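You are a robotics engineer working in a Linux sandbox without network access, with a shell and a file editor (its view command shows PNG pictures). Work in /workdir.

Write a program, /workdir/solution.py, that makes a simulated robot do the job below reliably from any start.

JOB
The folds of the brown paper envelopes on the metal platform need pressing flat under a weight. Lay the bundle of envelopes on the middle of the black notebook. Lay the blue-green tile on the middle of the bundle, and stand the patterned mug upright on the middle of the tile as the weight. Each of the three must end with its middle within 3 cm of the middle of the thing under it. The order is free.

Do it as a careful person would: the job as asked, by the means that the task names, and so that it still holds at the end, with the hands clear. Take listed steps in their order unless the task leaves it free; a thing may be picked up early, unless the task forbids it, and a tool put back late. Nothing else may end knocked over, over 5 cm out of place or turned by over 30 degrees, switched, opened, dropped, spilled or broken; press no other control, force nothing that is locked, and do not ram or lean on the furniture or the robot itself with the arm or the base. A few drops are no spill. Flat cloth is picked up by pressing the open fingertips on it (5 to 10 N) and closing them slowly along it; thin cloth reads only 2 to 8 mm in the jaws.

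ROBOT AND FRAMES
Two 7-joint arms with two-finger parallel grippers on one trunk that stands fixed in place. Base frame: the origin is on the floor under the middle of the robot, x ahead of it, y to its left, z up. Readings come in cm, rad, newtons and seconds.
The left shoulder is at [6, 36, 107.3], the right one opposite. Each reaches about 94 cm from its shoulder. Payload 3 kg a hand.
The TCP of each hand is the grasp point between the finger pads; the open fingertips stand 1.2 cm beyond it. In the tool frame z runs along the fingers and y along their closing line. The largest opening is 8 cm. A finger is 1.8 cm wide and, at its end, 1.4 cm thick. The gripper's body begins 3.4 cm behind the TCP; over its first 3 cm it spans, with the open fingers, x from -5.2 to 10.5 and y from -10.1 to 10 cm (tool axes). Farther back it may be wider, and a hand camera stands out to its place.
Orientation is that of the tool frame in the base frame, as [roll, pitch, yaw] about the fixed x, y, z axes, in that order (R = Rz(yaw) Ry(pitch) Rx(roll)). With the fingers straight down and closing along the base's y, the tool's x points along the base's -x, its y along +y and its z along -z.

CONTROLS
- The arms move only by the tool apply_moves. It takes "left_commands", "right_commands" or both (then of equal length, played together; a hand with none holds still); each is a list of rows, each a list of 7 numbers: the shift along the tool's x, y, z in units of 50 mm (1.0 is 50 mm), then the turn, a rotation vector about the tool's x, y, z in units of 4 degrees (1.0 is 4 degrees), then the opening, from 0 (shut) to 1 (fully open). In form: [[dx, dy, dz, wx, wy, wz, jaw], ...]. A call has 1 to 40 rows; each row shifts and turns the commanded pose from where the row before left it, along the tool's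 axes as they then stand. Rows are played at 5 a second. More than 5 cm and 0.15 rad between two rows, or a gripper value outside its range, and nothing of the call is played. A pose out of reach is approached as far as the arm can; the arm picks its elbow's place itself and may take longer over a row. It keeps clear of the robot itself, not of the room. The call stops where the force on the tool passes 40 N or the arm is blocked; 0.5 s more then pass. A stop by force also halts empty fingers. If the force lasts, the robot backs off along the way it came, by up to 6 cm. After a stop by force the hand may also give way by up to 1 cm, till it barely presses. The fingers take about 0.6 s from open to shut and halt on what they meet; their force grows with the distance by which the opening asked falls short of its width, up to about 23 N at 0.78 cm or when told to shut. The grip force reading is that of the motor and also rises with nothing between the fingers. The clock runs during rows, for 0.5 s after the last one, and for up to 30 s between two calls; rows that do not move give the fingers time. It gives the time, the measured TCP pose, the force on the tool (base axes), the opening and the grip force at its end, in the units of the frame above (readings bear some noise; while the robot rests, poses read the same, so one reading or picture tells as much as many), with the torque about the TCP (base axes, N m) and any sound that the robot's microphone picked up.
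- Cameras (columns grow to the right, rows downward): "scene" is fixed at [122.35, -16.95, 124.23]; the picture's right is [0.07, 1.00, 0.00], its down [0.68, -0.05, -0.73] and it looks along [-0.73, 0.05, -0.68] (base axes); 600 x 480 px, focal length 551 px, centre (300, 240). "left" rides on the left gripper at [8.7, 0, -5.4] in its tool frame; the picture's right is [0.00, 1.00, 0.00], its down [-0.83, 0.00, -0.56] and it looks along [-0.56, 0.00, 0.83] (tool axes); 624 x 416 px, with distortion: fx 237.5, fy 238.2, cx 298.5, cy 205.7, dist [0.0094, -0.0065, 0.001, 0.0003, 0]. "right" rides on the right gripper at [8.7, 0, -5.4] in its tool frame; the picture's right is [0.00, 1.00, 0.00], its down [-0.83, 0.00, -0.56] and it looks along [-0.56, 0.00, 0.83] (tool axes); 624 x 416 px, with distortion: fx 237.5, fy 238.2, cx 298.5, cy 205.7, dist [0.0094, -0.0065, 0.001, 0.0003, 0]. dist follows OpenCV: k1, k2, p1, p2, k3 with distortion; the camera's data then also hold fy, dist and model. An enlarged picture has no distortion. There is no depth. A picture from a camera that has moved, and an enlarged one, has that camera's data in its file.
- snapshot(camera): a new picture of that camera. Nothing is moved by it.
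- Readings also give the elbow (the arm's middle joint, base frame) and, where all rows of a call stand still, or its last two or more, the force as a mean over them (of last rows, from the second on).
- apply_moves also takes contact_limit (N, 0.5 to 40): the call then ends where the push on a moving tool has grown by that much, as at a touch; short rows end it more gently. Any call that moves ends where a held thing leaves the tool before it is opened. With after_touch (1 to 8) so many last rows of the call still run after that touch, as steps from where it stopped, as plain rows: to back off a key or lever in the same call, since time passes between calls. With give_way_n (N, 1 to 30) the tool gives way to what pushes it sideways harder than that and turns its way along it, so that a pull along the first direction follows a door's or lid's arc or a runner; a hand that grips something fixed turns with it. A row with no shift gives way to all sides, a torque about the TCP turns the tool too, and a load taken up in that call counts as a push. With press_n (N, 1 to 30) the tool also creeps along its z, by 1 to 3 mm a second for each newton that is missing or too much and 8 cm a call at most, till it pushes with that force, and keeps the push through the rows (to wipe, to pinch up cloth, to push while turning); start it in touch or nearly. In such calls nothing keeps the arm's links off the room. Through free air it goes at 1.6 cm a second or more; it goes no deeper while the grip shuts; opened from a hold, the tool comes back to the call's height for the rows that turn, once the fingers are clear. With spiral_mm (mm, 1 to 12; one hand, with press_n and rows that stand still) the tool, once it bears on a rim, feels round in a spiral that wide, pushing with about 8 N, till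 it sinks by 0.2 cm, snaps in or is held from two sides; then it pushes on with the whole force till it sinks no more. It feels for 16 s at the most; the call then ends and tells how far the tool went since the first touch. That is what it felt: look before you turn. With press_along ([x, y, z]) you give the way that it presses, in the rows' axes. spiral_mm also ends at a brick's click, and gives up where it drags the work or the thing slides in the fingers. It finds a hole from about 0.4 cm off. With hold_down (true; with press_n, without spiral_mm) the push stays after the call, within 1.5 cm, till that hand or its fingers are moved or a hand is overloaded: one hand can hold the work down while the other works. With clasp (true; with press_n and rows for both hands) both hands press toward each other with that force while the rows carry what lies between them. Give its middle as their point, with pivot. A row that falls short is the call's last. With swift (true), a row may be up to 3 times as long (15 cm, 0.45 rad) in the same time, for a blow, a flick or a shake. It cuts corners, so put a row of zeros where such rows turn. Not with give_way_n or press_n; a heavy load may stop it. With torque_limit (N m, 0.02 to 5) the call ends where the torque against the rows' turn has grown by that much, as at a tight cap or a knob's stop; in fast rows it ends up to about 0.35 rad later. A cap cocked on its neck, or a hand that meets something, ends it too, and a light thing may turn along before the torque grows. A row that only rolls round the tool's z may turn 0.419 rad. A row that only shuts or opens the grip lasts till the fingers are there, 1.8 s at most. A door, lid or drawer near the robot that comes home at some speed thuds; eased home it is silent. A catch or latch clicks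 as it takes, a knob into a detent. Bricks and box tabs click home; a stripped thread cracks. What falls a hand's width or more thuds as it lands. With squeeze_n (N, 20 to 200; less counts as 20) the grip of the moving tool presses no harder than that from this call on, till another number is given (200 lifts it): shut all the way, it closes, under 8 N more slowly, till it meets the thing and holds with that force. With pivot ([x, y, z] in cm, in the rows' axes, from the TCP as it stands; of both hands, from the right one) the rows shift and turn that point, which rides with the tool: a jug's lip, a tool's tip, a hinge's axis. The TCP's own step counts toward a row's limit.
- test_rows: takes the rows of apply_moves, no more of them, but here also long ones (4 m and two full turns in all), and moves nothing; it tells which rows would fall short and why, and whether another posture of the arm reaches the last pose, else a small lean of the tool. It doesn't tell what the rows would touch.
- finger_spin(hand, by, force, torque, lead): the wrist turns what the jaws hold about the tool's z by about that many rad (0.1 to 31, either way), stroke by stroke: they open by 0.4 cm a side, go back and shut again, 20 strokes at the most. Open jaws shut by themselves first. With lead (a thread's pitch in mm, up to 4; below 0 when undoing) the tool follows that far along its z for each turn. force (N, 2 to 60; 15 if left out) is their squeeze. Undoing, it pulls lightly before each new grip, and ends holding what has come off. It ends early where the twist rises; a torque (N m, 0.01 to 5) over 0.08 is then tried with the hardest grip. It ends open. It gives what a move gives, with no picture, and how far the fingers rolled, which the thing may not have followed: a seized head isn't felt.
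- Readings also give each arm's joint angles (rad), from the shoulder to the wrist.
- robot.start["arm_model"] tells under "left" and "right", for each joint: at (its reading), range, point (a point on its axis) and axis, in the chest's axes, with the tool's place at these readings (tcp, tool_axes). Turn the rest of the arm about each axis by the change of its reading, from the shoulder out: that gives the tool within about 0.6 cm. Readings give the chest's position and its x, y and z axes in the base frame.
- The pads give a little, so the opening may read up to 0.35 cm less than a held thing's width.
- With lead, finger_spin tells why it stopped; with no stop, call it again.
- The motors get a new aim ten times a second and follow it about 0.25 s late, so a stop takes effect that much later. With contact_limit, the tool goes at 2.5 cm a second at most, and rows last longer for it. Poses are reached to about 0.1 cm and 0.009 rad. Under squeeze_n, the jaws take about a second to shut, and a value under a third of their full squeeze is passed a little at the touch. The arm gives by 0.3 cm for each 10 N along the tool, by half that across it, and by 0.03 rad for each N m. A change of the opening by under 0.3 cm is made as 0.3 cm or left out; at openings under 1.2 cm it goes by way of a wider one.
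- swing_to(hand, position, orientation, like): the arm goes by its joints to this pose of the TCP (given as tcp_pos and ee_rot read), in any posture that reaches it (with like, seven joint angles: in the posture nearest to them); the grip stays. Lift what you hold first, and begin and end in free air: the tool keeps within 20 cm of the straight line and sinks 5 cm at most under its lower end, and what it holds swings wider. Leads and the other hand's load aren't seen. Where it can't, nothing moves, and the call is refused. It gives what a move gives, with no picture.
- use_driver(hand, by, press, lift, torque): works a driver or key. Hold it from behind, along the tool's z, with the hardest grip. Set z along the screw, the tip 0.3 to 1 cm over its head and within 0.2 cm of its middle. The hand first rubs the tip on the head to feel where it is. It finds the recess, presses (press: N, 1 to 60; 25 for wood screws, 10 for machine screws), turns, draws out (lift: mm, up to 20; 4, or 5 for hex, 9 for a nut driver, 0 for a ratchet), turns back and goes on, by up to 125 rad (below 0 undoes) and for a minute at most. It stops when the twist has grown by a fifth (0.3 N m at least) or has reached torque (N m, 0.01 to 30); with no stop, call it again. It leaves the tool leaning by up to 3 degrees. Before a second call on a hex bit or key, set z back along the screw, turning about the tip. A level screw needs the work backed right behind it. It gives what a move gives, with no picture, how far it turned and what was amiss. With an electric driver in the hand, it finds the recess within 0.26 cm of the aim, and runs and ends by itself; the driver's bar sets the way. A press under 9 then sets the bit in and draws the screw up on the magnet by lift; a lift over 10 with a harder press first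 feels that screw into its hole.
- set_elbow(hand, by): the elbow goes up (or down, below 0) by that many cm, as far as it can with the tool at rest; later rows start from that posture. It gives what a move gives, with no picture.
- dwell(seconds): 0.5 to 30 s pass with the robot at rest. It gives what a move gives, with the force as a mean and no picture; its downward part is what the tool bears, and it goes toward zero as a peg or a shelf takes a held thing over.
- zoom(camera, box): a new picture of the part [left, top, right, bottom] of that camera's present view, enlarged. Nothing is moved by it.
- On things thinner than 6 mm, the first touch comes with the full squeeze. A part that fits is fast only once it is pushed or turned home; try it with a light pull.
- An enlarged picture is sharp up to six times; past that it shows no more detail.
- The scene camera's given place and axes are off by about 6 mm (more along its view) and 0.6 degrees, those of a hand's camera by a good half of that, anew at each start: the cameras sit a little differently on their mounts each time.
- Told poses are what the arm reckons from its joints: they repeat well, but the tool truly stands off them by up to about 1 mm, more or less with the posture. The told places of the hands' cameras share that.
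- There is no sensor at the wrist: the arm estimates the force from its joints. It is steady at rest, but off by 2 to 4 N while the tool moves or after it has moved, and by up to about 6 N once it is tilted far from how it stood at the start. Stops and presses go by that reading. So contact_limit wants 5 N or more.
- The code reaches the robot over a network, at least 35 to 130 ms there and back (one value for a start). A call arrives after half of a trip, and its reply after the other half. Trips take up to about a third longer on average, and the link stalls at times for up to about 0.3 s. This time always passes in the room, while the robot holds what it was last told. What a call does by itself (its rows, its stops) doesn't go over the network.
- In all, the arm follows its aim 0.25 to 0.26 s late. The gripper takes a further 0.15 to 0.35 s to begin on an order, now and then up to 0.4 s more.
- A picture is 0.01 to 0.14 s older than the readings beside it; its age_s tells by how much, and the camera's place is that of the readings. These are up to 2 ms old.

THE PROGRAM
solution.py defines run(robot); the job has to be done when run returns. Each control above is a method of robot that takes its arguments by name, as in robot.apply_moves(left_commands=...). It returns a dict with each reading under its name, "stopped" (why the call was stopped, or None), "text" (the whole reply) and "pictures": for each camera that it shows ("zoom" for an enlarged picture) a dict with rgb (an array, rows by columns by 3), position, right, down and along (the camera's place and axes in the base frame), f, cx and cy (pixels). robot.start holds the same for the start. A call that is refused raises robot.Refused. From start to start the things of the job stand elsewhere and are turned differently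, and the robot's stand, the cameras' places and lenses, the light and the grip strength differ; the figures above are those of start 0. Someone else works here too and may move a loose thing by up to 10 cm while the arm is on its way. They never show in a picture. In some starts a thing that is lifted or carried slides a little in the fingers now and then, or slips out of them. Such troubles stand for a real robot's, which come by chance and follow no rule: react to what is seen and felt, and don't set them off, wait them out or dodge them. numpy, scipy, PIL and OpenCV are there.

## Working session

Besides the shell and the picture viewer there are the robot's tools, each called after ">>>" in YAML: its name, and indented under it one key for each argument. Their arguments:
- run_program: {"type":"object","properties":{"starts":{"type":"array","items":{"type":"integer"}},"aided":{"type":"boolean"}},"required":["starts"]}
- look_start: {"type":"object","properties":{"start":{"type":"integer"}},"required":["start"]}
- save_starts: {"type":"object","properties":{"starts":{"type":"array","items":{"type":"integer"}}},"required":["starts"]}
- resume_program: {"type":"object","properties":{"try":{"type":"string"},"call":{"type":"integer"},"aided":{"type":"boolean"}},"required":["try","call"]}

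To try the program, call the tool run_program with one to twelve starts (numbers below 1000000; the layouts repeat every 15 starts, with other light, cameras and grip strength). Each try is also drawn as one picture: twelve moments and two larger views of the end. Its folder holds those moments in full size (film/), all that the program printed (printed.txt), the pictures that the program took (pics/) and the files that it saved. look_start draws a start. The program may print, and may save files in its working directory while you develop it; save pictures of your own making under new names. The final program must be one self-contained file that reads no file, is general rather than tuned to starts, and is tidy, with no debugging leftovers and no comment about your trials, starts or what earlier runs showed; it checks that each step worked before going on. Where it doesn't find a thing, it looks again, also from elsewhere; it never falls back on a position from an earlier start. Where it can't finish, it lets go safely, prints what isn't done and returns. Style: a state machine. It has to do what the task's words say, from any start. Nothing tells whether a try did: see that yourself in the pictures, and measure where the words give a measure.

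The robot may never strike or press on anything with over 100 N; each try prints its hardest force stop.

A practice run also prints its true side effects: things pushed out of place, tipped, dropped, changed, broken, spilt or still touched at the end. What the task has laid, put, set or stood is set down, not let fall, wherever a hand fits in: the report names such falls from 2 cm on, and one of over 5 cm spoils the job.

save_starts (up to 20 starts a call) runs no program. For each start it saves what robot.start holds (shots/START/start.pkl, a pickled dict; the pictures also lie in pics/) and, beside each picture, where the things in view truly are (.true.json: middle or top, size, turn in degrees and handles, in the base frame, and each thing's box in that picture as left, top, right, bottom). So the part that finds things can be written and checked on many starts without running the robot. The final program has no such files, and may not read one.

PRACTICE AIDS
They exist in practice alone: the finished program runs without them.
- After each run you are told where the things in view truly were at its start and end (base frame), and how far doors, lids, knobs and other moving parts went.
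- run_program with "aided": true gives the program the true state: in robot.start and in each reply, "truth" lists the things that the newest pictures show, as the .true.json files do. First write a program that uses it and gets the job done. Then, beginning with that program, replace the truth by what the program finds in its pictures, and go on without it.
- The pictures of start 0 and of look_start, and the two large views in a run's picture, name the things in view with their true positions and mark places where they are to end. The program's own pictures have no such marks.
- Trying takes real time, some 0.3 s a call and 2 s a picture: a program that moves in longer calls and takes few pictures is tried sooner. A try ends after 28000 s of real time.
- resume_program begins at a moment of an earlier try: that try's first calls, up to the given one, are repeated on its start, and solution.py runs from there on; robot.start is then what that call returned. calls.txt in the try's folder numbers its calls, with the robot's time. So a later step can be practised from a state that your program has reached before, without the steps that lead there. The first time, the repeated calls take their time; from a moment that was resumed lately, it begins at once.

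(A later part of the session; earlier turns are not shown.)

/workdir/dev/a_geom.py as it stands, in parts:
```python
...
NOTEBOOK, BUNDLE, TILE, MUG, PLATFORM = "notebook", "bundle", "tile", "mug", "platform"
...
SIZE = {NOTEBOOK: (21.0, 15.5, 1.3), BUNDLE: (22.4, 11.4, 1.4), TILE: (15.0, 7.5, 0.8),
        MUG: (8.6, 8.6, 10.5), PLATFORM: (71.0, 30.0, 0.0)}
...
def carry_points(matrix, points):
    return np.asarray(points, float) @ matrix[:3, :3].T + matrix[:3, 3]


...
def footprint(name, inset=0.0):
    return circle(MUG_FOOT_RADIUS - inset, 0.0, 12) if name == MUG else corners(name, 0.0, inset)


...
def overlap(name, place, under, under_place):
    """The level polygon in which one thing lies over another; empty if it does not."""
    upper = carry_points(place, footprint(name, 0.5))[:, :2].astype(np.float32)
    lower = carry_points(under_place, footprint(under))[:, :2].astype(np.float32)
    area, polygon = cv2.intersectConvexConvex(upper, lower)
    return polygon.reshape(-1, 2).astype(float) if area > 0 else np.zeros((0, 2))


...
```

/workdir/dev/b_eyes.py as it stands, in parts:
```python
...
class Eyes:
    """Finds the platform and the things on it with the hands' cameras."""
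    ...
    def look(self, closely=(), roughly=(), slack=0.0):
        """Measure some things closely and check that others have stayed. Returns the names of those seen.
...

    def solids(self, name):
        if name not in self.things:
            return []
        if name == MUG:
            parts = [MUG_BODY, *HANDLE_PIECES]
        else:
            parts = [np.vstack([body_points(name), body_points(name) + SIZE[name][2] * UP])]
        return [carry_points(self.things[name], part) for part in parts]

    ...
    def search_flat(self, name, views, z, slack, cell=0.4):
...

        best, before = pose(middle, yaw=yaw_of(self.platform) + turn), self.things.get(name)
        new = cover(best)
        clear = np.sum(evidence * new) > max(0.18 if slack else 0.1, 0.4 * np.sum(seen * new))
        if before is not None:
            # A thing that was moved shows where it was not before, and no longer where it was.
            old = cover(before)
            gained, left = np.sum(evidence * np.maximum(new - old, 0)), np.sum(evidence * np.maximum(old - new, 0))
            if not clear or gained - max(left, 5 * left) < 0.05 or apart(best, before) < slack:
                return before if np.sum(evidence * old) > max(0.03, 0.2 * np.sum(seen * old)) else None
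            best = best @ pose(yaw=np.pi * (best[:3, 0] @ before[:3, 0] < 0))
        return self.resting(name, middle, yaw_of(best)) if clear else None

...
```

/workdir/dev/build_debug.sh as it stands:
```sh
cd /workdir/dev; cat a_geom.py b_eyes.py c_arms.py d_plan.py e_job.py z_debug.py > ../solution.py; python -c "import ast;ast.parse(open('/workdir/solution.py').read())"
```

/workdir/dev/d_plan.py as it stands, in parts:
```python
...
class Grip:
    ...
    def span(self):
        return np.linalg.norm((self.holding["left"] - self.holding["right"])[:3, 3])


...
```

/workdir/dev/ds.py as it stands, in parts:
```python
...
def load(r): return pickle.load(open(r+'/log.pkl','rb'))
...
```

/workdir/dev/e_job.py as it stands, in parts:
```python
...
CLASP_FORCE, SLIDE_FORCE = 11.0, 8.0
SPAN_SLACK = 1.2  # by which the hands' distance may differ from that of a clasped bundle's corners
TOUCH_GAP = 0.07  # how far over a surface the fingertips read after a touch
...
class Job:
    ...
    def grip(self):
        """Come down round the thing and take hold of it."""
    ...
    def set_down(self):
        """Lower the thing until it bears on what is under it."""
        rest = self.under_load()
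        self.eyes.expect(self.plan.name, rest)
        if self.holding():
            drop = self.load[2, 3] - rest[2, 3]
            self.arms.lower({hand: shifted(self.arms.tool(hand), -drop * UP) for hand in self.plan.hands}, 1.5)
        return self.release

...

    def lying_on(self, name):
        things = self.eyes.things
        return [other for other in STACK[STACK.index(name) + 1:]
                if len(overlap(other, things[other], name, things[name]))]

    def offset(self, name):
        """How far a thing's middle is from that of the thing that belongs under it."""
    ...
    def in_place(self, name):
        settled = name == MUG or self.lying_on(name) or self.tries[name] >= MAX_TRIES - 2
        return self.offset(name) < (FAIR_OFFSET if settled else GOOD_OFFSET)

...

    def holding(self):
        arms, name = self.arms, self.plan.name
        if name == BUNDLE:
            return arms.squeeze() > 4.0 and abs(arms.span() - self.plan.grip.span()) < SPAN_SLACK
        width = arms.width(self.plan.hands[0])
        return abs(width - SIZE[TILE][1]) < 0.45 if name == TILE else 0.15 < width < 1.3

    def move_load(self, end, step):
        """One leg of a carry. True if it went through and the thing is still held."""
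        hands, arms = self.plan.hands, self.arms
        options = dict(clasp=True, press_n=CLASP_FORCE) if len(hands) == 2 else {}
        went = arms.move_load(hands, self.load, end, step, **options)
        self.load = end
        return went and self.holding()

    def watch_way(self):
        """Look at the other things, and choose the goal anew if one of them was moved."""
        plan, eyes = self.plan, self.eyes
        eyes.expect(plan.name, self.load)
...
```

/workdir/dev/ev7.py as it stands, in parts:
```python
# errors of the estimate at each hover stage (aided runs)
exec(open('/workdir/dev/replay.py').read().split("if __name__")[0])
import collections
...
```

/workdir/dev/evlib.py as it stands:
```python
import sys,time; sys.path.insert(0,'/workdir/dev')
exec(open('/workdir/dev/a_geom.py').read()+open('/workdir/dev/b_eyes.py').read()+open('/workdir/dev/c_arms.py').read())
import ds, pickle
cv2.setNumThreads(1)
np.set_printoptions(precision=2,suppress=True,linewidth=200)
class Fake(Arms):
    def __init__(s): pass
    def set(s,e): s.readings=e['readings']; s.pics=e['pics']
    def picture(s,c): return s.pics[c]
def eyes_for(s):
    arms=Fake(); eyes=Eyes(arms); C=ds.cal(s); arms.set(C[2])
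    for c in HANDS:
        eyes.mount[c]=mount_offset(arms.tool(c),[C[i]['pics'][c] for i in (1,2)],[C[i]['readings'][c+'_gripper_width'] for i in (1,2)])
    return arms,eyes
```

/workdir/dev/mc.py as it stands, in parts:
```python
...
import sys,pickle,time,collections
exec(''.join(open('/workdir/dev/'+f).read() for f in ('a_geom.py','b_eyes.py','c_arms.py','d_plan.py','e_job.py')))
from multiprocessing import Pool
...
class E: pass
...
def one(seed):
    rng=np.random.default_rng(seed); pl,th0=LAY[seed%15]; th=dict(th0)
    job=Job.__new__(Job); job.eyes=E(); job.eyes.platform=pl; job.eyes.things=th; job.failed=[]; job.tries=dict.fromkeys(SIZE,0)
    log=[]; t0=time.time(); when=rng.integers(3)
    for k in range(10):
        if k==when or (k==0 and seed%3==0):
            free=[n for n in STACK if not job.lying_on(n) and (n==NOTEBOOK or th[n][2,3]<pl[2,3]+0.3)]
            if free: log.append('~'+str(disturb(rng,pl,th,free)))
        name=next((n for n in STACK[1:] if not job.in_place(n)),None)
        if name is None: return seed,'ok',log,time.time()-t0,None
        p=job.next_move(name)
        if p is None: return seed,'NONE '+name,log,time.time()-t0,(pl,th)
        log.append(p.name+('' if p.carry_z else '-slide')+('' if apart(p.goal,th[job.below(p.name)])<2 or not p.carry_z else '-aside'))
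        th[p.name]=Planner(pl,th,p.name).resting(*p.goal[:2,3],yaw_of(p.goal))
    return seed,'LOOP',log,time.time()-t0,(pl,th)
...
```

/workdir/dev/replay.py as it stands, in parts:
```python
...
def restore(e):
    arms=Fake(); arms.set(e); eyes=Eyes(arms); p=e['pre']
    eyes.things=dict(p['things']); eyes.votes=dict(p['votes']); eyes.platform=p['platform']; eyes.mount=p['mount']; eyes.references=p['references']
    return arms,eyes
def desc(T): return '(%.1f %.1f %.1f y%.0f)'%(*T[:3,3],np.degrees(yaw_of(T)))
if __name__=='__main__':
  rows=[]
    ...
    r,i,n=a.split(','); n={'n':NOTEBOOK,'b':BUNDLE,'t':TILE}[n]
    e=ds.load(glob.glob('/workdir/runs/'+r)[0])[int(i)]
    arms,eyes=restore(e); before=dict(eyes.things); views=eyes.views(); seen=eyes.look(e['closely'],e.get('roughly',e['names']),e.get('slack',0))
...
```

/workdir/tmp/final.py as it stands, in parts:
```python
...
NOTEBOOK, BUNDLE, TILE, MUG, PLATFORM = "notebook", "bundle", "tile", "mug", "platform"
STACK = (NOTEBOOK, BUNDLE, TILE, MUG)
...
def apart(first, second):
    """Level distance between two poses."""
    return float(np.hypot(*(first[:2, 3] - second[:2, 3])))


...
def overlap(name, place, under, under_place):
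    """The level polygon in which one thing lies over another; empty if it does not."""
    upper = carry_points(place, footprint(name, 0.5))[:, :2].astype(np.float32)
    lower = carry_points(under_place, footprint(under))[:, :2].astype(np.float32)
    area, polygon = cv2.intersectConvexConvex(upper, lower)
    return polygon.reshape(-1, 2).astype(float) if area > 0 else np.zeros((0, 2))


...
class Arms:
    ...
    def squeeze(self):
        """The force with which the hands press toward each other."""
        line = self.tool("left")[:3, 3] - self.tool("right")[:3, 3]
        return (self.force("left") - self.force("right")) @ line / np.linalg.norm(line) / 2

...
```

View /workdir/tmp/m1.png

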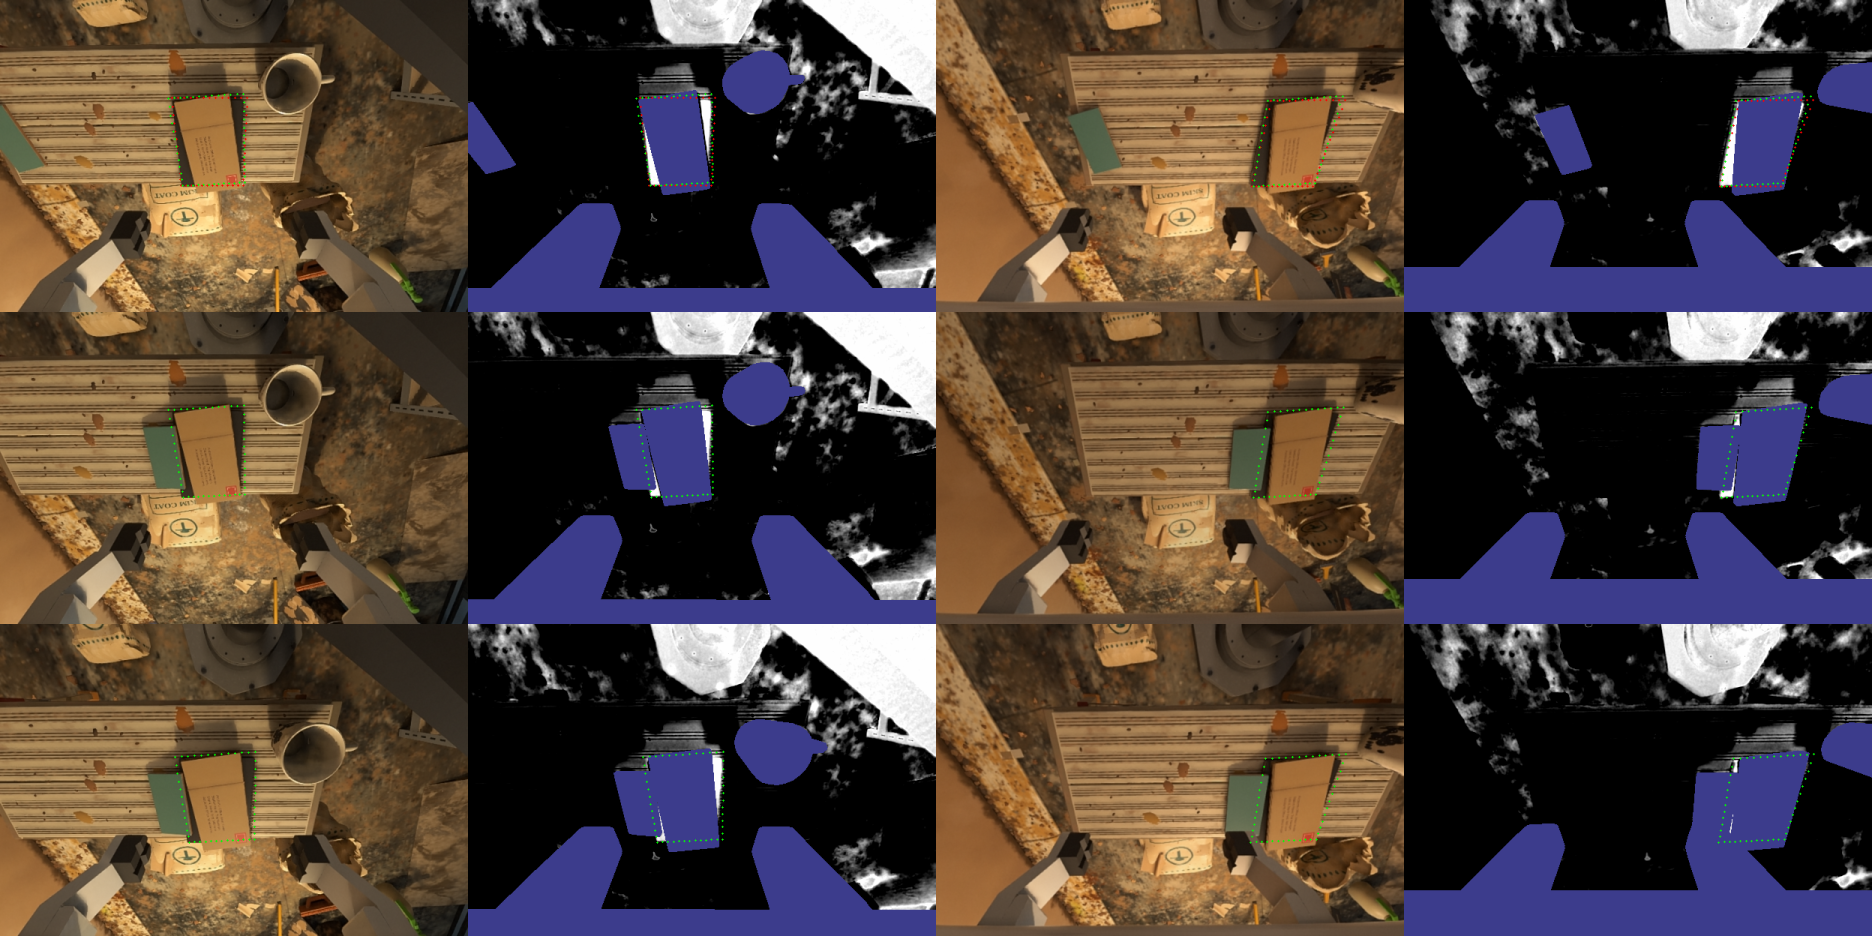

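```bash
cd /workdir/dev; export OMP_NUM_THREADS=1; cat > ev9.py <<'E'
# evidence for the notebook's last place in surveys
src=open('/workdir/dev/b_eyes.py').read().replace("            if not clear or gained","            DBG[name]=np.array([np.sum(evidence*new),np.sum(seen*new),np.sum(evidence*old),np.sum(seen*old),np.sum(np.maximum(evidence,0)*old),gained,left,apart(best,before)])\n            if not clear or gained")
exec(open('/workdir/dev/replay.py').read().split("if __name__")[0]); exec(src); DBG={}
from multiprocessing import Pool
def one(r):
    out=[]
    for i,e in enumerate(ds.load(r)):
        if e['state']!='survey' or NOTEBOOK not in e['pre']['things'] or NOTEBOOK not in e['truth']: continue
        arms,eyes=restore(e); DBG.clear(); seen=eyes.look(e['closely'])
        t=e['truth'][NOTEBOOK]['centre'][:2]
        out.append((r[14:],i,NOTEBOOK in seen,np.hypot(*(e['pre']['things'][NOTEBOOK][:2,3]-t)),np.hypot(*(eyes.things[NOTEBOOK][:2,3]-t)),DBG[NOTEBOOK]))
    return out
if __name__=='__main__':
    with Pool(2) as p: out=sum(p.map(one,sorted(glob.glob('/workdir/runs/'+sys.argv[1])),1),[])
    print(len(out),'err',np.percentile([o[4] for o in out],[50,90,99,100]))
    for o in sorted(out,key=lambda o:o[5][2])[:25]: print(o[0],o[1],o[2],'%.1f %.1f'%o[3:5],o[5].round(3))
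E
python ev9.py '02[356]*'
```

```text
211 err [0.24 0.54 0.73 0.79]
026_start13 30 False 0.7 0.7 [ 0.04  0.08  0.01  0.12  0.05 -0.01 -0.03  0.7 ]
026_start13 32 False 0.7 0.7 [ 0.05  0.09  0.02  0.12  0.06 -0.   -0.03  0.79]
026_start13 28 False 0.7 0.7 [ 0.05  0.09  0.02  0.12  0.06 -0.   -0.03  0.79]
026_start13 29 False 0.7 0.7 [ 0.05  0.11  0.02  0.14  0.07  0.   -0.03  0.79]
026_start13 31 False 0.7 0.7 [ 0.05  0.09  0.03  0.12  0.06 -0.   -0.02  0.79]
023_start11 30 True 0.8 0.3 [ 0.13  0.21  0.04  0.19  0.1   0.04 -0.05  1.41]
026_start14 21 True 0.5 0.5 [ 0.06  0.09  0.06  0.09  0.07 -0.   -0.    0.32]
026_start10 21 True 0.3 0.6 [ 0.08  0.12  0.08  0.12  0.09 -0.   -0.    0.52]
026_start13 19 True 0.4 0.7 [ 0.12  0.21  0.08  0.2   0.13  0.01 -0.03  0.5 ]
025_start11 29 True 0.3 0.2 [ 0.12  0.22  0.09  0.22  0.13 -0.   -0.03  0.61]
023_start11 32 True 0.2 0.2 [ 0.11  0.2   0.09  0.19  0.12 -0.01 -0.03  0.89]
025_start11 38 True 0.2 0.2 [ 0.11  0.2   0.09  0.2   0.13 -0.   -0.03  0.52]
023_start11 24 True 0.3 0.2 [ 0.12  0.21  0.09  0.21  0.13  0.   -0.03  0.46]
023_start11 15 True 0.3 0.3 [ 0.13  0.21  0.09  0.21  0.14  0.01 -0.03  0.53]
026_start14 26 True 0.5 0.5 [ 0.1   0.14  0.1   0.14  0.11 -0.    0.    0.23]
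023_start11 33 True 0.2 0.3 [ 0.13  0.17  0.1   0.17  0.13  0.01 -0.02  0.39]
023_start11 34 True 0.3 0.2 [ 0.14  0.2   0.11  0.2   0.14  0.01 -0.02  0.54]
023_start11 11 True 0.0 0.3 [ 0.14  0.21  0.12  0.21  0.15  0.   -0.02  0.47]
025_start11 20 True 0.4 0.3 [ 0.12  0.21  0.12  0.21  0.14 -0.01 -0.    0.26]
023_start11 31 True 0.3 0.2 [ 0.14  0.2   0.12  0.19  0.15  0.   -0.02  0.32]
023_start14 32 True 0.9 0.6 [ 0.17  0.22  0.14  0.21  0.17  0.01 -0.02  0.55]
026_start8 19 True 0.4 0.8 [ 0.14  0.17  0.14  0.17  0.15 -0.   -0.    0.42]
026_start14 45 True 0.7 0.7 [ 0.15  0.21  0.15  0.21  0.16 -0.    0.    0.12]
026_start14 40 True 0.5 0.6 [ 0.15  0.21  0.15  0.21  0.17 -0.   -0.    0.25]
026_start10 34 True 0.5 0.3 [ 0.16  0.22  0.15  0.22  0.17 -0.   -0.01  0.54]
```

```bash
cd /workdir/dev; python - <<'E'
def sub(f,a,b,n=1):
    s=open(f).read(); assert s.count(a)==n,(f,a,s.count(a)); open(f,'w').write(s.replace(a,b))
sub('b_eyes.py','''                return before if np.sum(evidence * old) > max(0.03, 0.2 * np.sum(seen * old)) else None
''','''                shows = np.sum(evidence * old) > max(0.03, 0.2 * np.sum(seen * old))
                covered = np.sum(seen * old) < 0.25 and self.lying_on(name)
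                return before if shows or covered else None
''')
sub('b_eyes.py','''    def solids(self, name):''','''    def lying_on(self, name):
        return [other for other in STACK[STACK.index(name) + 1:]
                if other in self.things and len(overlap(other, self.things[other], name, self.things[name]))]

    def solids(self, name):''')
sub('e_job.py','''    def lying_on(self, name):
        things = self.eyes.things
        return [other for other in STACK[STACK.index(name) + 1:]
                if len(overlap(other, things[other], name, things[name]))]

''','')
s=open('e_job.py').read().replace('self.lying_on(','self.eyes.lying_on('); open('e_job.py','w').write(s)
s=open('mc.py').read().replace('job.eyes=E()','job.eyes=Eyes(None)').replace('job.lying_on','job.eyes.lying_on'); open('mc.py','w').write(s)
E
export OMP_NUM_THREADS=1; python ev9.py '026_start13' | head; awk '/choose.*mug/{f=1} f' ../runs/026_start14/trace.txt | cut -c1-200 | head -120
```

```text
8 err [0.65 0.7  0.71 0.71]
026_start13 30 True 0.7 0.7 [ 0.04  0.08  0.01  0.12  0.05 -0.01 -0.03  0.7 ]
026_start13 32 True 0.7 0.7 [ 0.05  0.09  0.02  0.12  0.06 -0.   -0.03  0.79]
026_start13 28 True 0.7 0.6 [ 0.05  0.09  0.02  0.12  0.06 -0.   -0.03  0.79]
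026_start13 29 True 0.7 0.6 [ 0.05  0.11  0.02  0.14  0.07  0.   -0.03  0.79]
026_start13 31 True 0.7 0.7 [ 0.05  0.09  0.03  0.12  0.06 -0.   -0.02  0.79]
026_start13 19 True 0.4 0.7 [ 0.12  0.21  0.08  0.2   0.13  0.01 -0.03  0.5 ]
026_start13 7 True 0.4 0.4 [ 0.86  1.    0.83  1.    0.88  0.   -0.03  0.46]
026_start13 2 True 0.4 0.4 [ 0.88  1.    0.84  1.    0.89  0.   -0.04  0.84]
[choose] t=251 cpu=0.3 -> approach mug ('left',) carry goal(44.0 4.8 60.3 y132 t0) score 7.6 (33.8 10.9 65.1 y35 t7)
    look35 m(31.2 14.0 56.8 y125 t0) rim 0.76@16 0.52@76 handle 4.8/2.6
    look36 m= rim 0.74@15 0.52@76 handle 4.8/2.0
    look37 m(31.4 14.1 56.8 y125 t0) rim 0.57@12 0.39@51 handle 5.1/2.0
    look38 m= rim 0.61@12 0.38@50 handle 5.1/2.2
[approach] t=262 cpu=1.1 -> grip
      l [33.5, 11.03, 69.26] F[-0.5, -1.2, 1.0] w3.22   
      l [33.6, 10.94, 69.04] F[1.0, 0.7, 0.6] w3.22   
      l [33.55, 11.13, 64.99] F[-1.1, 1.0, 2.6] w3.22   
      l [33.54, 11.14, 64.96] F[-0.9, 1.5, 2.2] w0.55   
[grip] t=273 cpu=0.0 -> carry
      l [33.45, 11.19, 69.94] F[-0.7, 0.5, -3.8] w0.55   
    sag -0.19999999999999998 
    look39 t=
      l [37.77, 8.19, 69.91] F[1.5, 0.5, -2.0] w1.42   
[carry] t=278 cpu=0.3 -> set_down
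[set_down] t=278 cpu=0.0 -> release
[release] t=280 cpu=0.0 -> withdraw
[withdraw] t=284 cpu=0.0 -> survey
    look40 n(43.6 4.8 56.8 y51 t0) b(43.6 5.0 58.1 y33 t0) t(43.4 5.4 59.5 y22 t0) m(34.9 10.8 56.8 y124 t0) rim 0.87@27 0.48@35 handle 2.2/0.3
[survey] t=290 cpu=0.5 -> choose
[choose] t=290 cpu=0.3 -> approach mug ('left',) carry goal(43.8 4.7 60.3 y122 t0) score 7.6 (37.0 7.7 65.1 y34 t7)
    look41 m(34.7 10.8 56.8 y125 t0) rim 0.77@16 0.62@72 handle 2.2/0.6
    look42 m(34.8 10.7 56.8 y135 t0) rim 0.76@15 0.62@72 handle 2.4/0.6
    look43 m(35.5 10.9 57.6 y134 t13){OFF -0.4 0.5 0.2 y-1 t13} rim 0.55@11 0.40@50 handle 2.4/0.7
    look44 m(35.3 11.2 57.5 y134 t12){OFF -0.5 0.8 0.2 y-1 t12} rim 0.61@11 0.46@72 handle 2.1/0.8
[approach] t=304 cpu=1.0 -> grip
      l [35.86, 10.35, 70.51] F[-1.0, 0.0, 0.3] w3.16   
      l [35.86, 10.3, 70.23] F[0.9, 1.4, 0.8] w3.16   
      l [36.26, 9.89, 68.39] F[0.4, 2.4, 1.3] w3.16  stopped in row 17 (left hand): TOUCH 
      l [36.27, 9.84, 68.42] F[-0.6, 1.4, 5.4] w3.16  stopped in row 4 (left hand): TOUCH 
[grip] t=312 cpu=0.0 -> withdraw
[withdraw] t=316 cpu=0.0 -> survey
    look45 n(43.6 4.8 56.8 y50 t0){OFF -0.7 -0.1 -0.0 y-4 t0} b(43.7 5.0 58.1 y33 t0) t(43.5 5.4 59.5 y22 t0) m(34.9 10.8 57.6 y134 t12){OFF -0.9 0.5 0.2 y-2 t12} rim 0.87@28 0.49@35 handle 2.2/0.6
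[survey] t=321 cpu=0.5 -> choose
[choose] t=321 cpu=0.3 -> approach mug ('right',) carry goal(44.0 4.8 60.3 y132 t0) score 7.7 (36.1 9.3 66.4 y-136 t6)
    look46 m(34.9 10.5 57.6 y134 t13){OFF -0.9 0.2 0.2 y-2 t13} rim 0.88@50 0.71@15 handle 3.8/2.2
    look47 m(34.8 10.7 57.5 y135 t12){OFF -1.0 0.3 0.2 y-1 t12} rim 0.88@50 0.74@15 handle 4.9/2.1
    look48 m(35.0 11.0 56.8 y135 t0) rim 0.76@50 0.71@13 handle 6.0/2.0
    look49 m= rim 0.71@51 0.68@12 handle 9.0/1.5
[approach] t=335 cpu=1.0 -> grip
      r [37.63, 8.37, 69.17] F[0.5, -0.5, 0.2] w3.22   
      r [37.61, 8.39, 69.06] F[-0.3, -0.4, 1.0] w3.22   
      r [37.67, 8.38, 64.96] F[-0.5, 0.7, 2.7] w3.22   
      r [37.66, 8.4, 64.97] F[-1.1, 1.3, 2.7] w0.58   
[grip] t=345 cpu=0.0 -> carry
      r [37.63, 8.35, 69.93] F[0.2, -0.6, -2.5] w0.58   
    sag 5.551115123125783e-17 
    look50 t=
      r [42.09, 5.18, 69.96] F[0.0, 1.0, -1.5] w0.58   
    sag 5.551115123125783e-17 
    look51 t=
      r [46.52, 1.97, 69.96] F[-0.5, 1.7, -2.8] w0.58   
    sag 5.551115123125783e-17 
[carry] t=353 cpu=0.6 -> set_down
      r [46.54, 1.96, 68.47] F[0.0, -0.2, -2.9] w0.58  stopped in row 12 (right hand): TOUCH 
[set_down] t=356 cpu=0.0 -> release
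[release] t=358 cpu=0.0 -> withdraw
[withdraw] t=362 cpu=0.0 -> survey
    look52 n(43.8 4.9 56.8 y51 t0) b(43.7 5.2 58.1 y33 t0) t(43.5 5.4 59.5 y22 t0) m(43.9 4.9 60.3 y130 t0) rim 0.87@26 0.77@37 handle 2.0/0.5
[survey] t=367 cpu=0.5 -> choose
[choose] t=367 cpu=0.0 -> finish
```

```bash
cd /workdir/runs/026_start14; grep -nE ' 27[3-9]\.| 28[0-4]\.' calls.txt | cut -c1-220; ls pics | tail -70 | head -40 | tr '\n' ' '; ls film; cat printed.txt | tail -5; cd ..; grep -hE '^      [lr] .* w(0\.[7-9]|1\.|2\.[0-8])[0-9]* ' 02*/trace.txt | grep -v '|' | grep -vE ' w1\.(4[5-9]|5[0-9])' | head -20
```

```text
198:198 275.5 s apply_moves
199:199 275.6 s snapshot
200:200 275.8 s snapshot
201:201 276.0 s snapshot
202:202 277.9 s apply_moves
203:203 280.3 s apply_moves
204:204 281.7 s apply_moves
205:205 283.1 s apply_moves
206:206 283.9 s apply_moves
222_right.json 222_right.png 228_left.json 228_left.png 230_left.json 230_left.png 231_left.json 231_left.png 232_right.json 232_right.png 240_left.json 240_left.png 241_right.json 241_right.png 245_left.json 245_left.png 246_right.json 246_right.png 248_left.json 248_left.png 249_right.json 249_right.png 251_left.json 251_left.png 252_right.json 252_right.png 254_left.json 254_left.png 255_right.json 255_right.png 265_left.json 265_left.png 266_right.json 266_right.png 269_left.json 269_left.png 270_right.json 270_right.png 272_left.json 272_left.png 00_0s.png
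01_19s.png
02_48s.png
03_67s.png
04_86s.png
05_112s.png
06_135s.png
07_174s.png
08_209s.png
09_250s.png
10_316s.png
11_367s.png
Done; offsets in cm: bundle 0.4, tile 0.2, mug 1.3
      l [37.77, 8.19, 69.91] F[1.5, 0.5, -2.0] w1.42   
```

```bash
cat > /workdir/solution.py <<'E'
def run(robot):
    def show(r):
        print(r['text'][:700].split('left_joint')[0].replace('\n',' | '))
        tr=r.get('truth',[])
        print([ (t['name'],t['centre'],t.get('tilt')) for t in (tr['things'] if isinstance(tr,dict) else tr) if 'mug' in t['name']])
    show(robot.start)
    show(robot.snapshot(camera='left'))
    show(robot.snapshot(camera='scene'))
    for i in range(3):
        show(robot.dwell(seconds=0.5))
        show(robot.snapshot(camera='left'))
    show(robot.snapshot(camera='scene'))
E
```

```text
(no output)
```

>>> resume_program:
  try: "026_start14"
  call: 202
  aided: true

```text
start 14: the program ran to its end; ended at 282 s after 9 calls; force stops 0; side effects: site mug is still touched; picture: runs/027_start14/film.png
truly, at the start (base frame, cm): bundle of envelopes middle [62.2, -5.4, 57.5], turned 45.0 degrees; notebook middle [44.2, 4.9, 57.5], turned 144.0 degrees; glazed tile middle [67.1, -23.9, 57.2], turned 45.0 degrees; patterned mug middle [30.4, 15.8, 62.1], turned 127.0 degrees
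truly, at the end (base frame, cm): bundle of envelopes middle [43.7, 5.3, 58.8], turned 32.0 degrees; notebook middle [44.2, 4.9, 57.5], turned 144.0 degrees; glazed tile middle [43.5, 5.5, 59.9], turned 22.0 degrees; patterned mug middle [34.0, 12.5, 66.5], turned 134.0 degrees; hop-up platform middle [51.6, -1.4, 28.4], turned -59.0 degrees
t: 277.9 | left_tcp_pos: [37.78, 8.19, 69.93] | left_ee_rot: [-3.031, -0.003, 0.647] | left_ft_force: [1.5, 0.5, -2.0] | left_wrist_torque: [-0.4, 0.01, 0.08] | left_gripper_width: 1.42 | left_gripper_force: 24.9 | 
[('patterned mug', [35.1, 11.2, 64.7], 24)]
taken
[('patterned mug', [34.0, 12.5, 66.1], 4)]
taken
[('patterned mug', [34.0, 12.5, 66.4], 3)]
t: 279.2 | left_tcp_pos: [37.74, 8.2, 69.96] | left_ee_rot: [-3.031, -0.005, 0.647] | left_ft_force: [-0.3, 1.9, -2.5] | left_mean force: [-0.36, 1.95, -2.34] | left_wrist_torque: [-0.08, 0.15, -0.05] | left_gripper_width: 0.55 | left_gripper_force: 44.4 | 
[('patterned mug', [34.0, 12.5, 66.5], 3)]
taken
[('patterned mug', [34.0, 12.5, 66.5], 3)]
t: 280.4 | left_tcp_pos: [37.74, 8.19, 69.96] | left_ee_rot: [-3.031, -0.005, 0.647] | left_ft_force: [-0.4, 2.0, -2.4] | left_mean force: [-0.35, 2.0, -2.41] | left_wrist_torque: [-0.1, 0.14, -0.06] | left_gripper_width: 0.55 | left_gripper_force: 44.1 | 
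[('patterned mug', [34.0, 12.5, 66.5], 3)]
taken
[('patterned mug', [34.0, 12.5, 66.5], 3)]
t: 281.6 | left_tcp_pos: [37.74, 8.19, 69.96] | left_ee_rot: [-3.031, -0.005, 0.647] | left_ft_force: [-0.4, 2.0, -2.4] | left_mean force: [-0.36, 2.0, -2.41] | left_wrist_torque: [-0.09, 0.14, -0.06] | left_gripper_width: 0.55 | left_gripper_force: 43.5 | 
[('patterned mug', [34.0, 12.5, 66.5], 3)]
taken
[('patterned mug', [34.0, 12.5, 66.5], 3)]
taken
[('patterned mug', [34.0, 12.5, 66.5], 3)]
```

```bash
cd /workdir/runs; grep -hE '^      [lr] .* w[0-2]\.[0-9]* ' 0[12]*/trace.txt | grep -v '|' | grep -oE ' w[0-9.]+' | sort | uniq -c | tr '\n' ' '; echo; grep -hE '^      [lr] .* w[67]\.[0-9]* ' 0[12]*/trace.txt | grep -v '|' | grep -oE ' w[0-9.]+' | sort | uniq -c | tr '\n' ' '; echo; python - <<'E'
import glob,re
for f in sorted(glob.glob('/workdir/runs/0[12]*/trace.txt')):
    L=open(f).read().split('\n'); 
    for i,l in enumerate(L):
        if l.startswith('[set_down]') and L[i-1].startswith('[carry]'):
            j=i-2
            while not L[j].startswith('      '): j-=1
            if '|' in L[j]: print(f.split('/')[3],L[j][:260])
E
```

```text
      1  w0.00       2  w0.38       3  w0.40       1  w0.41       8  w0.42       2  w0.44       9  w0.46      11  w0.47      14  w0.49       6  w0.50       2  w0.51      16  w0.52      13  w0.53      26  w0.54      52  w0.55      36  w0.56      96  w0.57      84  w0.58     306  w0.59      66  w0.60      25  w0.61       1  w1.42       4  w1.44      20  w1.45      34  w1.46      38  w1.47      69  w1.48      30  w1.49      54  w1.50      29  w1.51      95  w1.52      22  w1.54      18  w1.56 
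      1  w6.24       2  w6.25       3  w6.26      10  w6.27       8  w6.28       5  w6.29       4  w6.30       2  w6.31       7  w7.41      28  w7.42      10  w7.44     245  w7.45     236  w7.46     242  w7.47      90  w7.48      97  w7.49       3  w7.53       1  w7.57       2  w7.92       1  w7.93      20  w7.94      47  w7.95      45  w7.96      88  w7.97      83  w7.98     169  w7.99 
018_start3       l [62.92, 10.57, 60.49] F[1.1, -1.5, -0.2] w2.96 | r [55.08, -12.47, 60.23] F[-1.1, 1.6, 0.7] w3.02 sq -1.1 span 24.34 stopped in row 7 (left hand): the held thing left the tool 
023_start14       l [66.24, 6.02, 59.88] F[-0.7, -0.7, 0.8] w3.02 | r [58.12, -16.81, 59.72] F[0.2, 0.7, 1.7] w2.96 sq -0.8 span 24.23 stopped in row 5 (left hand): the held thing left the tool 
024_start14       l [59.24, 4.93, 60.32] F[0.2, 2.0, -0.7] w2.96 | r [51.23, -18.07, 60.33] F[-1.0, -0.3, 0.7] w2.96 sq 1.3 span 24.35 stopped in row 3 (right hand): the held thing left the tool 
024_start14       l [56.43, 7.13, 60.42] F[0.2, 1.8, -0.5] w2.67 | r [48.03, -15.74, 60.3] F[-0.6, -2.1, 0.0] w2.99 sq 2.0 span 24.36 stopped in row 5 (right hand): the held thing left the tool 
025_start3       l [68.34, 7.6, 60.87] F[0.0, -0.3, 0.1] w2.98 | r [61.25, -15.64, 60.74] F[1.1, 2.2, -0.3] w3.02 sq -1.4 span 24.30 stopped in row 7 (left hand): the held thing left the tool 
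025_start6       l [67.23, 2.05, 58.56] F[-0.2, 3.4, -0.5] w3.08 | r [58.76, -21.28, 58.31] F[-1.5, -2.5, 0.9] w2.07 sq 3.0 span 24.82 stopped in row 3 (left hand): the held thing left the tool 
```

```bash
cd /workdir/dev; python - <<'E'
def sub(f,a,b,n=1):
    s=open(f).read(); assert s.count(a)==n,(f,a,s.count(a)); open(f,'w').write(s.replace(a,b))
f='e_job.py'
sub(f,'''    def holding(self):
        arms, name = self.arms, self.plan.name
        if name == BUNDLE:
            return arms.squeeze() > 4.0 and abs(arms.span() - self.plan.grip.span()) < SPAN_SLACK
        width = arms.width(self.plan.hands[0])
        return abs(width - SIZE[TILE][1]) < 0.45 if name == TILE else 0.15 < width < 1.3
''','''    def loaded(self):
        """Whether there is anything in the hands."""
        if self.plan.name == BUNDLE:
            return self.arms.squeeze() > 4.0
        return self.arms.width(self.plan.hands[0]) > HELD_WIDTH[self.plan.name][0]

    def holding(self):
        """Whether the thing is in the hands and sits as it should."""
        arms, plan = self.arms, self.plan
        if plan.name == BUNDLE:
            return self.loaded() and abs(arms.span() - plan.grip.span()) < SPAN_SLACK
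        return self.loaded() and arms.width(plan.hands[0]) < HELD_WIDTH[plan.name][1]
''')
sub(f,'''        self.load = end
        return went and self.holding()
''','''        self.load = end
        if went and not self.holding():
            # A thing that swings in the grip spoils the readings for a moment, so they are taken again.
            went = arms.move_load(hands, end, end, step, **options)
        return went and self.holding()
''')
sub(f,'''        if self.holding():
            drop =''','''        if self.loaded():
            drop =''')
sub(f,'SPAN_SLACK = 1.2 ','HELD_WIDTH = {TILE: (7.05, 7.9), MUG: (0.15, 0.9)}\nSPAN_SLACK = 1.2 ')
sub('a_geom.py','''    """The level polygon in which one thing lies over another; empty if it does not."""
    upper = carry_points(place, footprint(name, 0.5))[:, :2].astype(np.float32)
''','''    """The level polygon in which one thing lies over another; empty if it does not, or only seems to graze it."""
    upper = carry_points(place, footprint(name, 1.2 if name == MUG else 0.5))[:, :2].astype(np.float32)
''')
E
sh build_debug.sh
```

```text
(no output)
```

>>> run_program:
  starts: [45,46,47,48,49,50,51,52,53,54,55,56]

```text
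start 45: the program ran to its end; ended at 236 s after 177 calls; force stops 0; side effects: none; picture: runs/028_start45/film.png
truly, at the start (base frame, cm): bundle of envelopes middle [64.3, -8.5, 57.5], turned 45.0 degrees; notebook middle [53.7, 8.4, 57.5], turned 45.0 degrees; glazed tile middle [78.7, -24.9, 57.2], turned 45.0 degrees; patterned mug middle [40.2, 21.9, 62.1], turned 127.0 degrees
truly, at the end (base frame, cm): bundle of envelopes middle [53.6, 8.8, 58.8], turned 34.0 degrees; notebook middle [53.7, 8.5, 57.5], turned 45.0 degrees; glazed tile middle [53.6, 9.1, 59.9], turned 42.0 degrees; patterned mug middle [52.7, 9.9, 65.6], turned 132.0 degrees
Done; offsets in cm: bundle 0.4, tile 0.3, mug 1.2

start 46: the program ran to its end; ended at 230 s after 177 calls; force stops 0; side effects: none; picture: runs/028_start46/film.png
truly, at the start (base frame, cm): bundle of envelopes middle [56.9, -7.6, 57.5], turned 45.0 degrees; notebook middle [46.6, 8.5, 57.5], turned 45.0 degrees; glazed tile middle [74.0, -24.7, 57.2], turned 45.0 degrees; patterned mug middle [35.9, 24.0, 62.1], turned 127.0 degrees
truly, at the end (base frame, cm): bundle of envelopes middle [46.6, 8.5, 58.8], turned 23.0 degrees; notebook middle [46.6, 8.5, 57.5], turned 45.0 degrees; glazed tile middle [46.5, 8.6, 59.9], turned 32.0 degrees; patterned mug middle [46.1, 9.3, 65.6], turned 124.0 degrees
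Done; offsets in cm: bundle 0.1, tile 0.1, mug 1.2

start 47: the program ran to its end; ended at 221 s after 178 calls; force stops 0; side effects: none; picture: runs/028_start47/film.png
truly, at the start (base frame, cm): bundle of envelopes middle [61.1, -15.5, 57.5], turned 45.0 degrees; notebook middle [50.1, 4.9, 57.5], turned 45.0 degrees; glazed tile middle [70.8, -27.2, 57.2], turned 45.0 degrees; patterned mug middle [39.8, 19.8, 62.1], turned 127.0 degrees
truly, at the end (base frame, cm): bundle of envelopes middle [50.2, 4.6, 58.8], turned 14.0 degrees; notebook middle [50.1, 4.9, 57.5], turned 45.0 degrees; glazed tile middle [50.5, 4.3, 59.9], turned 4.0 degrees; patterned mug middle [50.0, 5.0, 65.6], turned 125.0 degrees
Done; offsets in cm: bundle 0.2, tile 0.4, mug 1.1

start 48: the program ran to its end; ended at 199 s after 160 calls; force stops 0; side effects: none; picture: runs/028_start48/film.png
truly, at the start (base frame, cm): bundle of envelopes middle [62.6, -5.4, 57.5], turned 45.0 degrees; notebook middle [49.4, 9.9, 57.5], turned 57.0 degrees; glazed tile middle [75.2, -21.9, 57.2], turned 45.0 degrees; patterned mug middle [31.1, 23.7, 62.1], turned 127.0 degrees; hop-up platform middle [55.1, 2.1, 28.4], turned -60.0 degrees
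truly, at the end (base frame, cm): bundle of envelopes middle [49.2, 9.8, 58.8], turned 46.0 degrees; notebook middle [49.4, 9.9, 57.5], turned 57.0 degrees; glazed tile middle [49.0, 9.7, 59.9], turned 45.0 degrees; patterned mug middle [49.1, 11.2, 65.6], turned 121.0 degrees
Done; offsets in cm: bundle 0.2, tile 0.1, mug 1.5

start 49: the program ran to its end; ended at 227 s after 182 calls; force stops 0; side effects: none; picture: runs/028_start49/film.png
truly, at the start (base frame, cm): bundle of envelopes middle [60.2, -8.2, 57.5], turned 45.0 degrees; notebook middle [43.9, 4.2, 57.5], turned -134.0 degrees; glazed tile middle [69.3, -25.6, 57.2], turned 45.0 degrees; patterned mug middle [31.9, 19.2, 62.1], turned 127.0 degrees; hop-up platform middle [51.6, -1.4, 28.4], turned -60.0 degrees
truly, at the end (base frame, cm): bundle of envelopes middle [43.8, 3.9, 58.8], turned 25.0 degrees; notebook middle [43.9, 4.2, 57.5], turned -134.0 degrees; glazed tile middle [44.0, 3.6, 59.9], turned 24.0 degrees; patterned mug middle [43.7, 4.4, 65.6], turned 124.0 degrees
Done; offsets in cm: bundle 0.4, tile 0.9, mug 1.3

start 50: the program ran to its end; ended at 195 s after 151 calls; force stops 0; side effects: none; picture: runs/028_start50/film.png
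truly, at the start (base frame, cm): bundle of envelopes middle [62.4, -12.2, 57.5], turned 45.0 degrees; notebook middle [46.6, 8.5, 57.5], turned 45.0 degrees; glazed tile middle [71.8, -21.0, 57.2], turned 45.0 degrees; patterned mug middle [34.5, 22.4, 62.1], turned 127.0 degrees
truly, at the end (base frame, cm): bundle of envelopes middle [46.3, 8.9, 58.8], turned 24.0 degrees; notebook middle [46.6, 8.5, 57.5], turned 45.0 degrees; glazed tile middle [46.2, 9.2, 59.9], turned 5.0 degrees; patterned mug middle [45.5, 10.2, 65.6], turned 130.0 degrees
Done; offsets in cm: bundle 0.4, tile 0.5, mug 1.0

start 51: the program ran to its end; ended at 196 s after 152 calls; force stops 0; side effects: none; picture: runs/028_start51/film.png
truly, at the start (base frame, cm): bundle of envelopes middle [63.0, -9.3, 57.5], turned 45.0 degrees; notebook middle [49.8, 2.8, 57.5], turned 42.0 degrees; glazed tile middle [75.8, -24.2, 57.2], turned 45.0 degrees; patterned mug middle [34.8, 18.0, 62.1], turned 127.0 degrees; hop-up platform middle [58.7, -1.4, 28.4], turned -59.0 degrees
truly, at the end (base frame, cm): bundle of envelopes middle [49.7, 2.8, 58.8], turned 40.0 degrees; notebook middle [49.8, 2.8, 57.5], turned 42.0 degrees; glazed tile middle [49.8, 3.0, 59.9], turned 40.0 degrees; patterned mug middle [49.1, 3.7, 65.6], turned 129.0 degrees
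Done; offsets in cm: bundle 0.3, tile 0.1, mug 1.2

start 52: the program ran to its end; ended at 197 s after 155 calls; force stops 0; side effects: none; picture: runs/028_start52/film.png
truly, at the start (base frame, cm): bundle of envelopes middle [57.7, -9.3, 57.5], turned 45.0 degrees; notebook middle [46.6, 8.5, 57.5], turned 45.0 degrees; glazed tile middle [66.9, -20.3, 57.2], turned 45.0 degrees; patterned mug middle [27.6, 19.0, 62.1], turned 127.0 degrees
truly, at the end (base frame, cm): bundle of envelopes middle [46.6, 8.8, 58.8], turned 44.0 degrees; notebook middle [46.6, 8.5, 57.5], turned 45.0 degrees; glazed tile middle [46.5, 9.1, 59.9], turned 44.0 degrees; patterned mug middle [45.9, 10.4, 65.6], turned 127.0 degrees
Done; offsets in cm: bundle 0.4, tile 0.4, mug 1.5

start 53: the program ran to its end; ended at 228 s after 181 calls; force stops 0; side effects: none; picture: runs/028_start53/film.png
truly, at the start (base frame, cm): bundle of envelopes middle [61.0, -7.3, 57.5], turned 45.0 degrees; notebook middle [43.2, 2.2, 57.5], turned -142.0 degrees; glazed tile middle [73.3, -23.7, 57.2], turned 45.0 degrees; patterned mug middle [38.1, 25.1, 62.1], turned 127.0 degrees
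truly, at the end (base frame, cm): bundle of envelopes middle [42.9, 2.6, 58.8], turned 18.0 degrees; notebook middle [43.2, 2.2, 57.5], turned -142.0 degrees; glazed tile middle [42.8, 2.6, 59.9], turned 17.0 degrees; patterned mug middle [41.9, 3.3, 65.6], turned 133.0 degrees
Done; offsets in cm: bundle 1.0, tile 0.4, mug 1.5

start 54: the program ran to its end; ended at 192 s after 152 calls; force stops 0; side effects: none; picture: runs/028_start54/film.png
truly, at the start (base frame, cm): bundle of envelopes middle [60.5, -8.2, 57.5], turned 45.0 degrees; notebook middle [44.9, 4.4, 57.5], turned 165.0 degrees; glazed tile middle [70.4, -23.1, 57.2], turned 45.0 degrees; patterned mug middle [29.2, 18.2, 62.1], turned 127.0 degrees
truly, at the end (base frame, cm): bundle of envelopes middle [44.6, 4.6, 58.8], turned 44.0 degrees; notebook middle [44.9, 4.4, 57.5], turned 165.0 degrees; glazed tile middle [44.4, 4.8, 59.9], turned 45.0 degrees; patterned mug middle [43.4, 5.5, 65.6], turned 134.0 degrees
Done; offsets in cm: bundle 0.0, tile 0.4, mug 1.3

start 55: the program ran to its end; ended at 215 s after 167 calls; force stops 0; side effects: none; picture: runs/028_start55/film.png
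truly, at the start (base frame, cm): bundle of envelopes middle [63.0, -6.9, 57.5], turned 45.0 degrees; notebook middle [48.8, 12.6, 57.5], turned -27.0 degrees; glazed tile middle [71.0, -27.5, 57.2], turned 45.0 degrees; patterned mug middle [32.9, 23.1, 62.1], turned 127.0 degrees
truly, at the end (base frame, cm): bundle of envelopes middle [48.6, 12.6, 58.8], turned 43.0 degrees; notebook middle [48.8, 12.6, 57.5], turned -27.0 degrees; glazed tile middle [48.4, 12.4, 59.9], turned 53.0 degrees; patterned mug middle [47.8, 13.1, 65.6], turned 125.0 degrees
Done; offsets in cm: bundle 0.3, tile 0.1, mug 1.1

start 56: the program ran to its end; ended at 246 s after 194 calls; force stops 0; side effects: none; picture: runs/028_start56/film.png
truly, at the start (base frame, cm): bundle of envelopes middle [58.5, 4.2, 57.5], turned 45.0 degrees; notebook middle [48.5, 19.3, 57.5], turned -48.0 degrees; glazed tile middle [70.7, -14.0, 57.2], turned 45.0 degrees; patterned mug middle [28.5, 23.8, 62.1], turned 127.0 degrees; hop-up platform middle [51.6, 5.7, 28.4], turned -59.0 degrees
truly, at the end (base frame, cm): bundle of envelopes middle [48.5, 19.2, 58.8], turned 40.0 degrees; notebook middle [48.5, 19.3, 57.5], turned -48.0 degrees; glazed tile middle [48.3, 19.0, 59.9], turned 40.0 degrees; patterned mug middle [47.7, 19.7, 65.6], turned 133.0 degrees
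Done; offsets in cm: bundle 0.2, tile 0.2, mug 1.0
```

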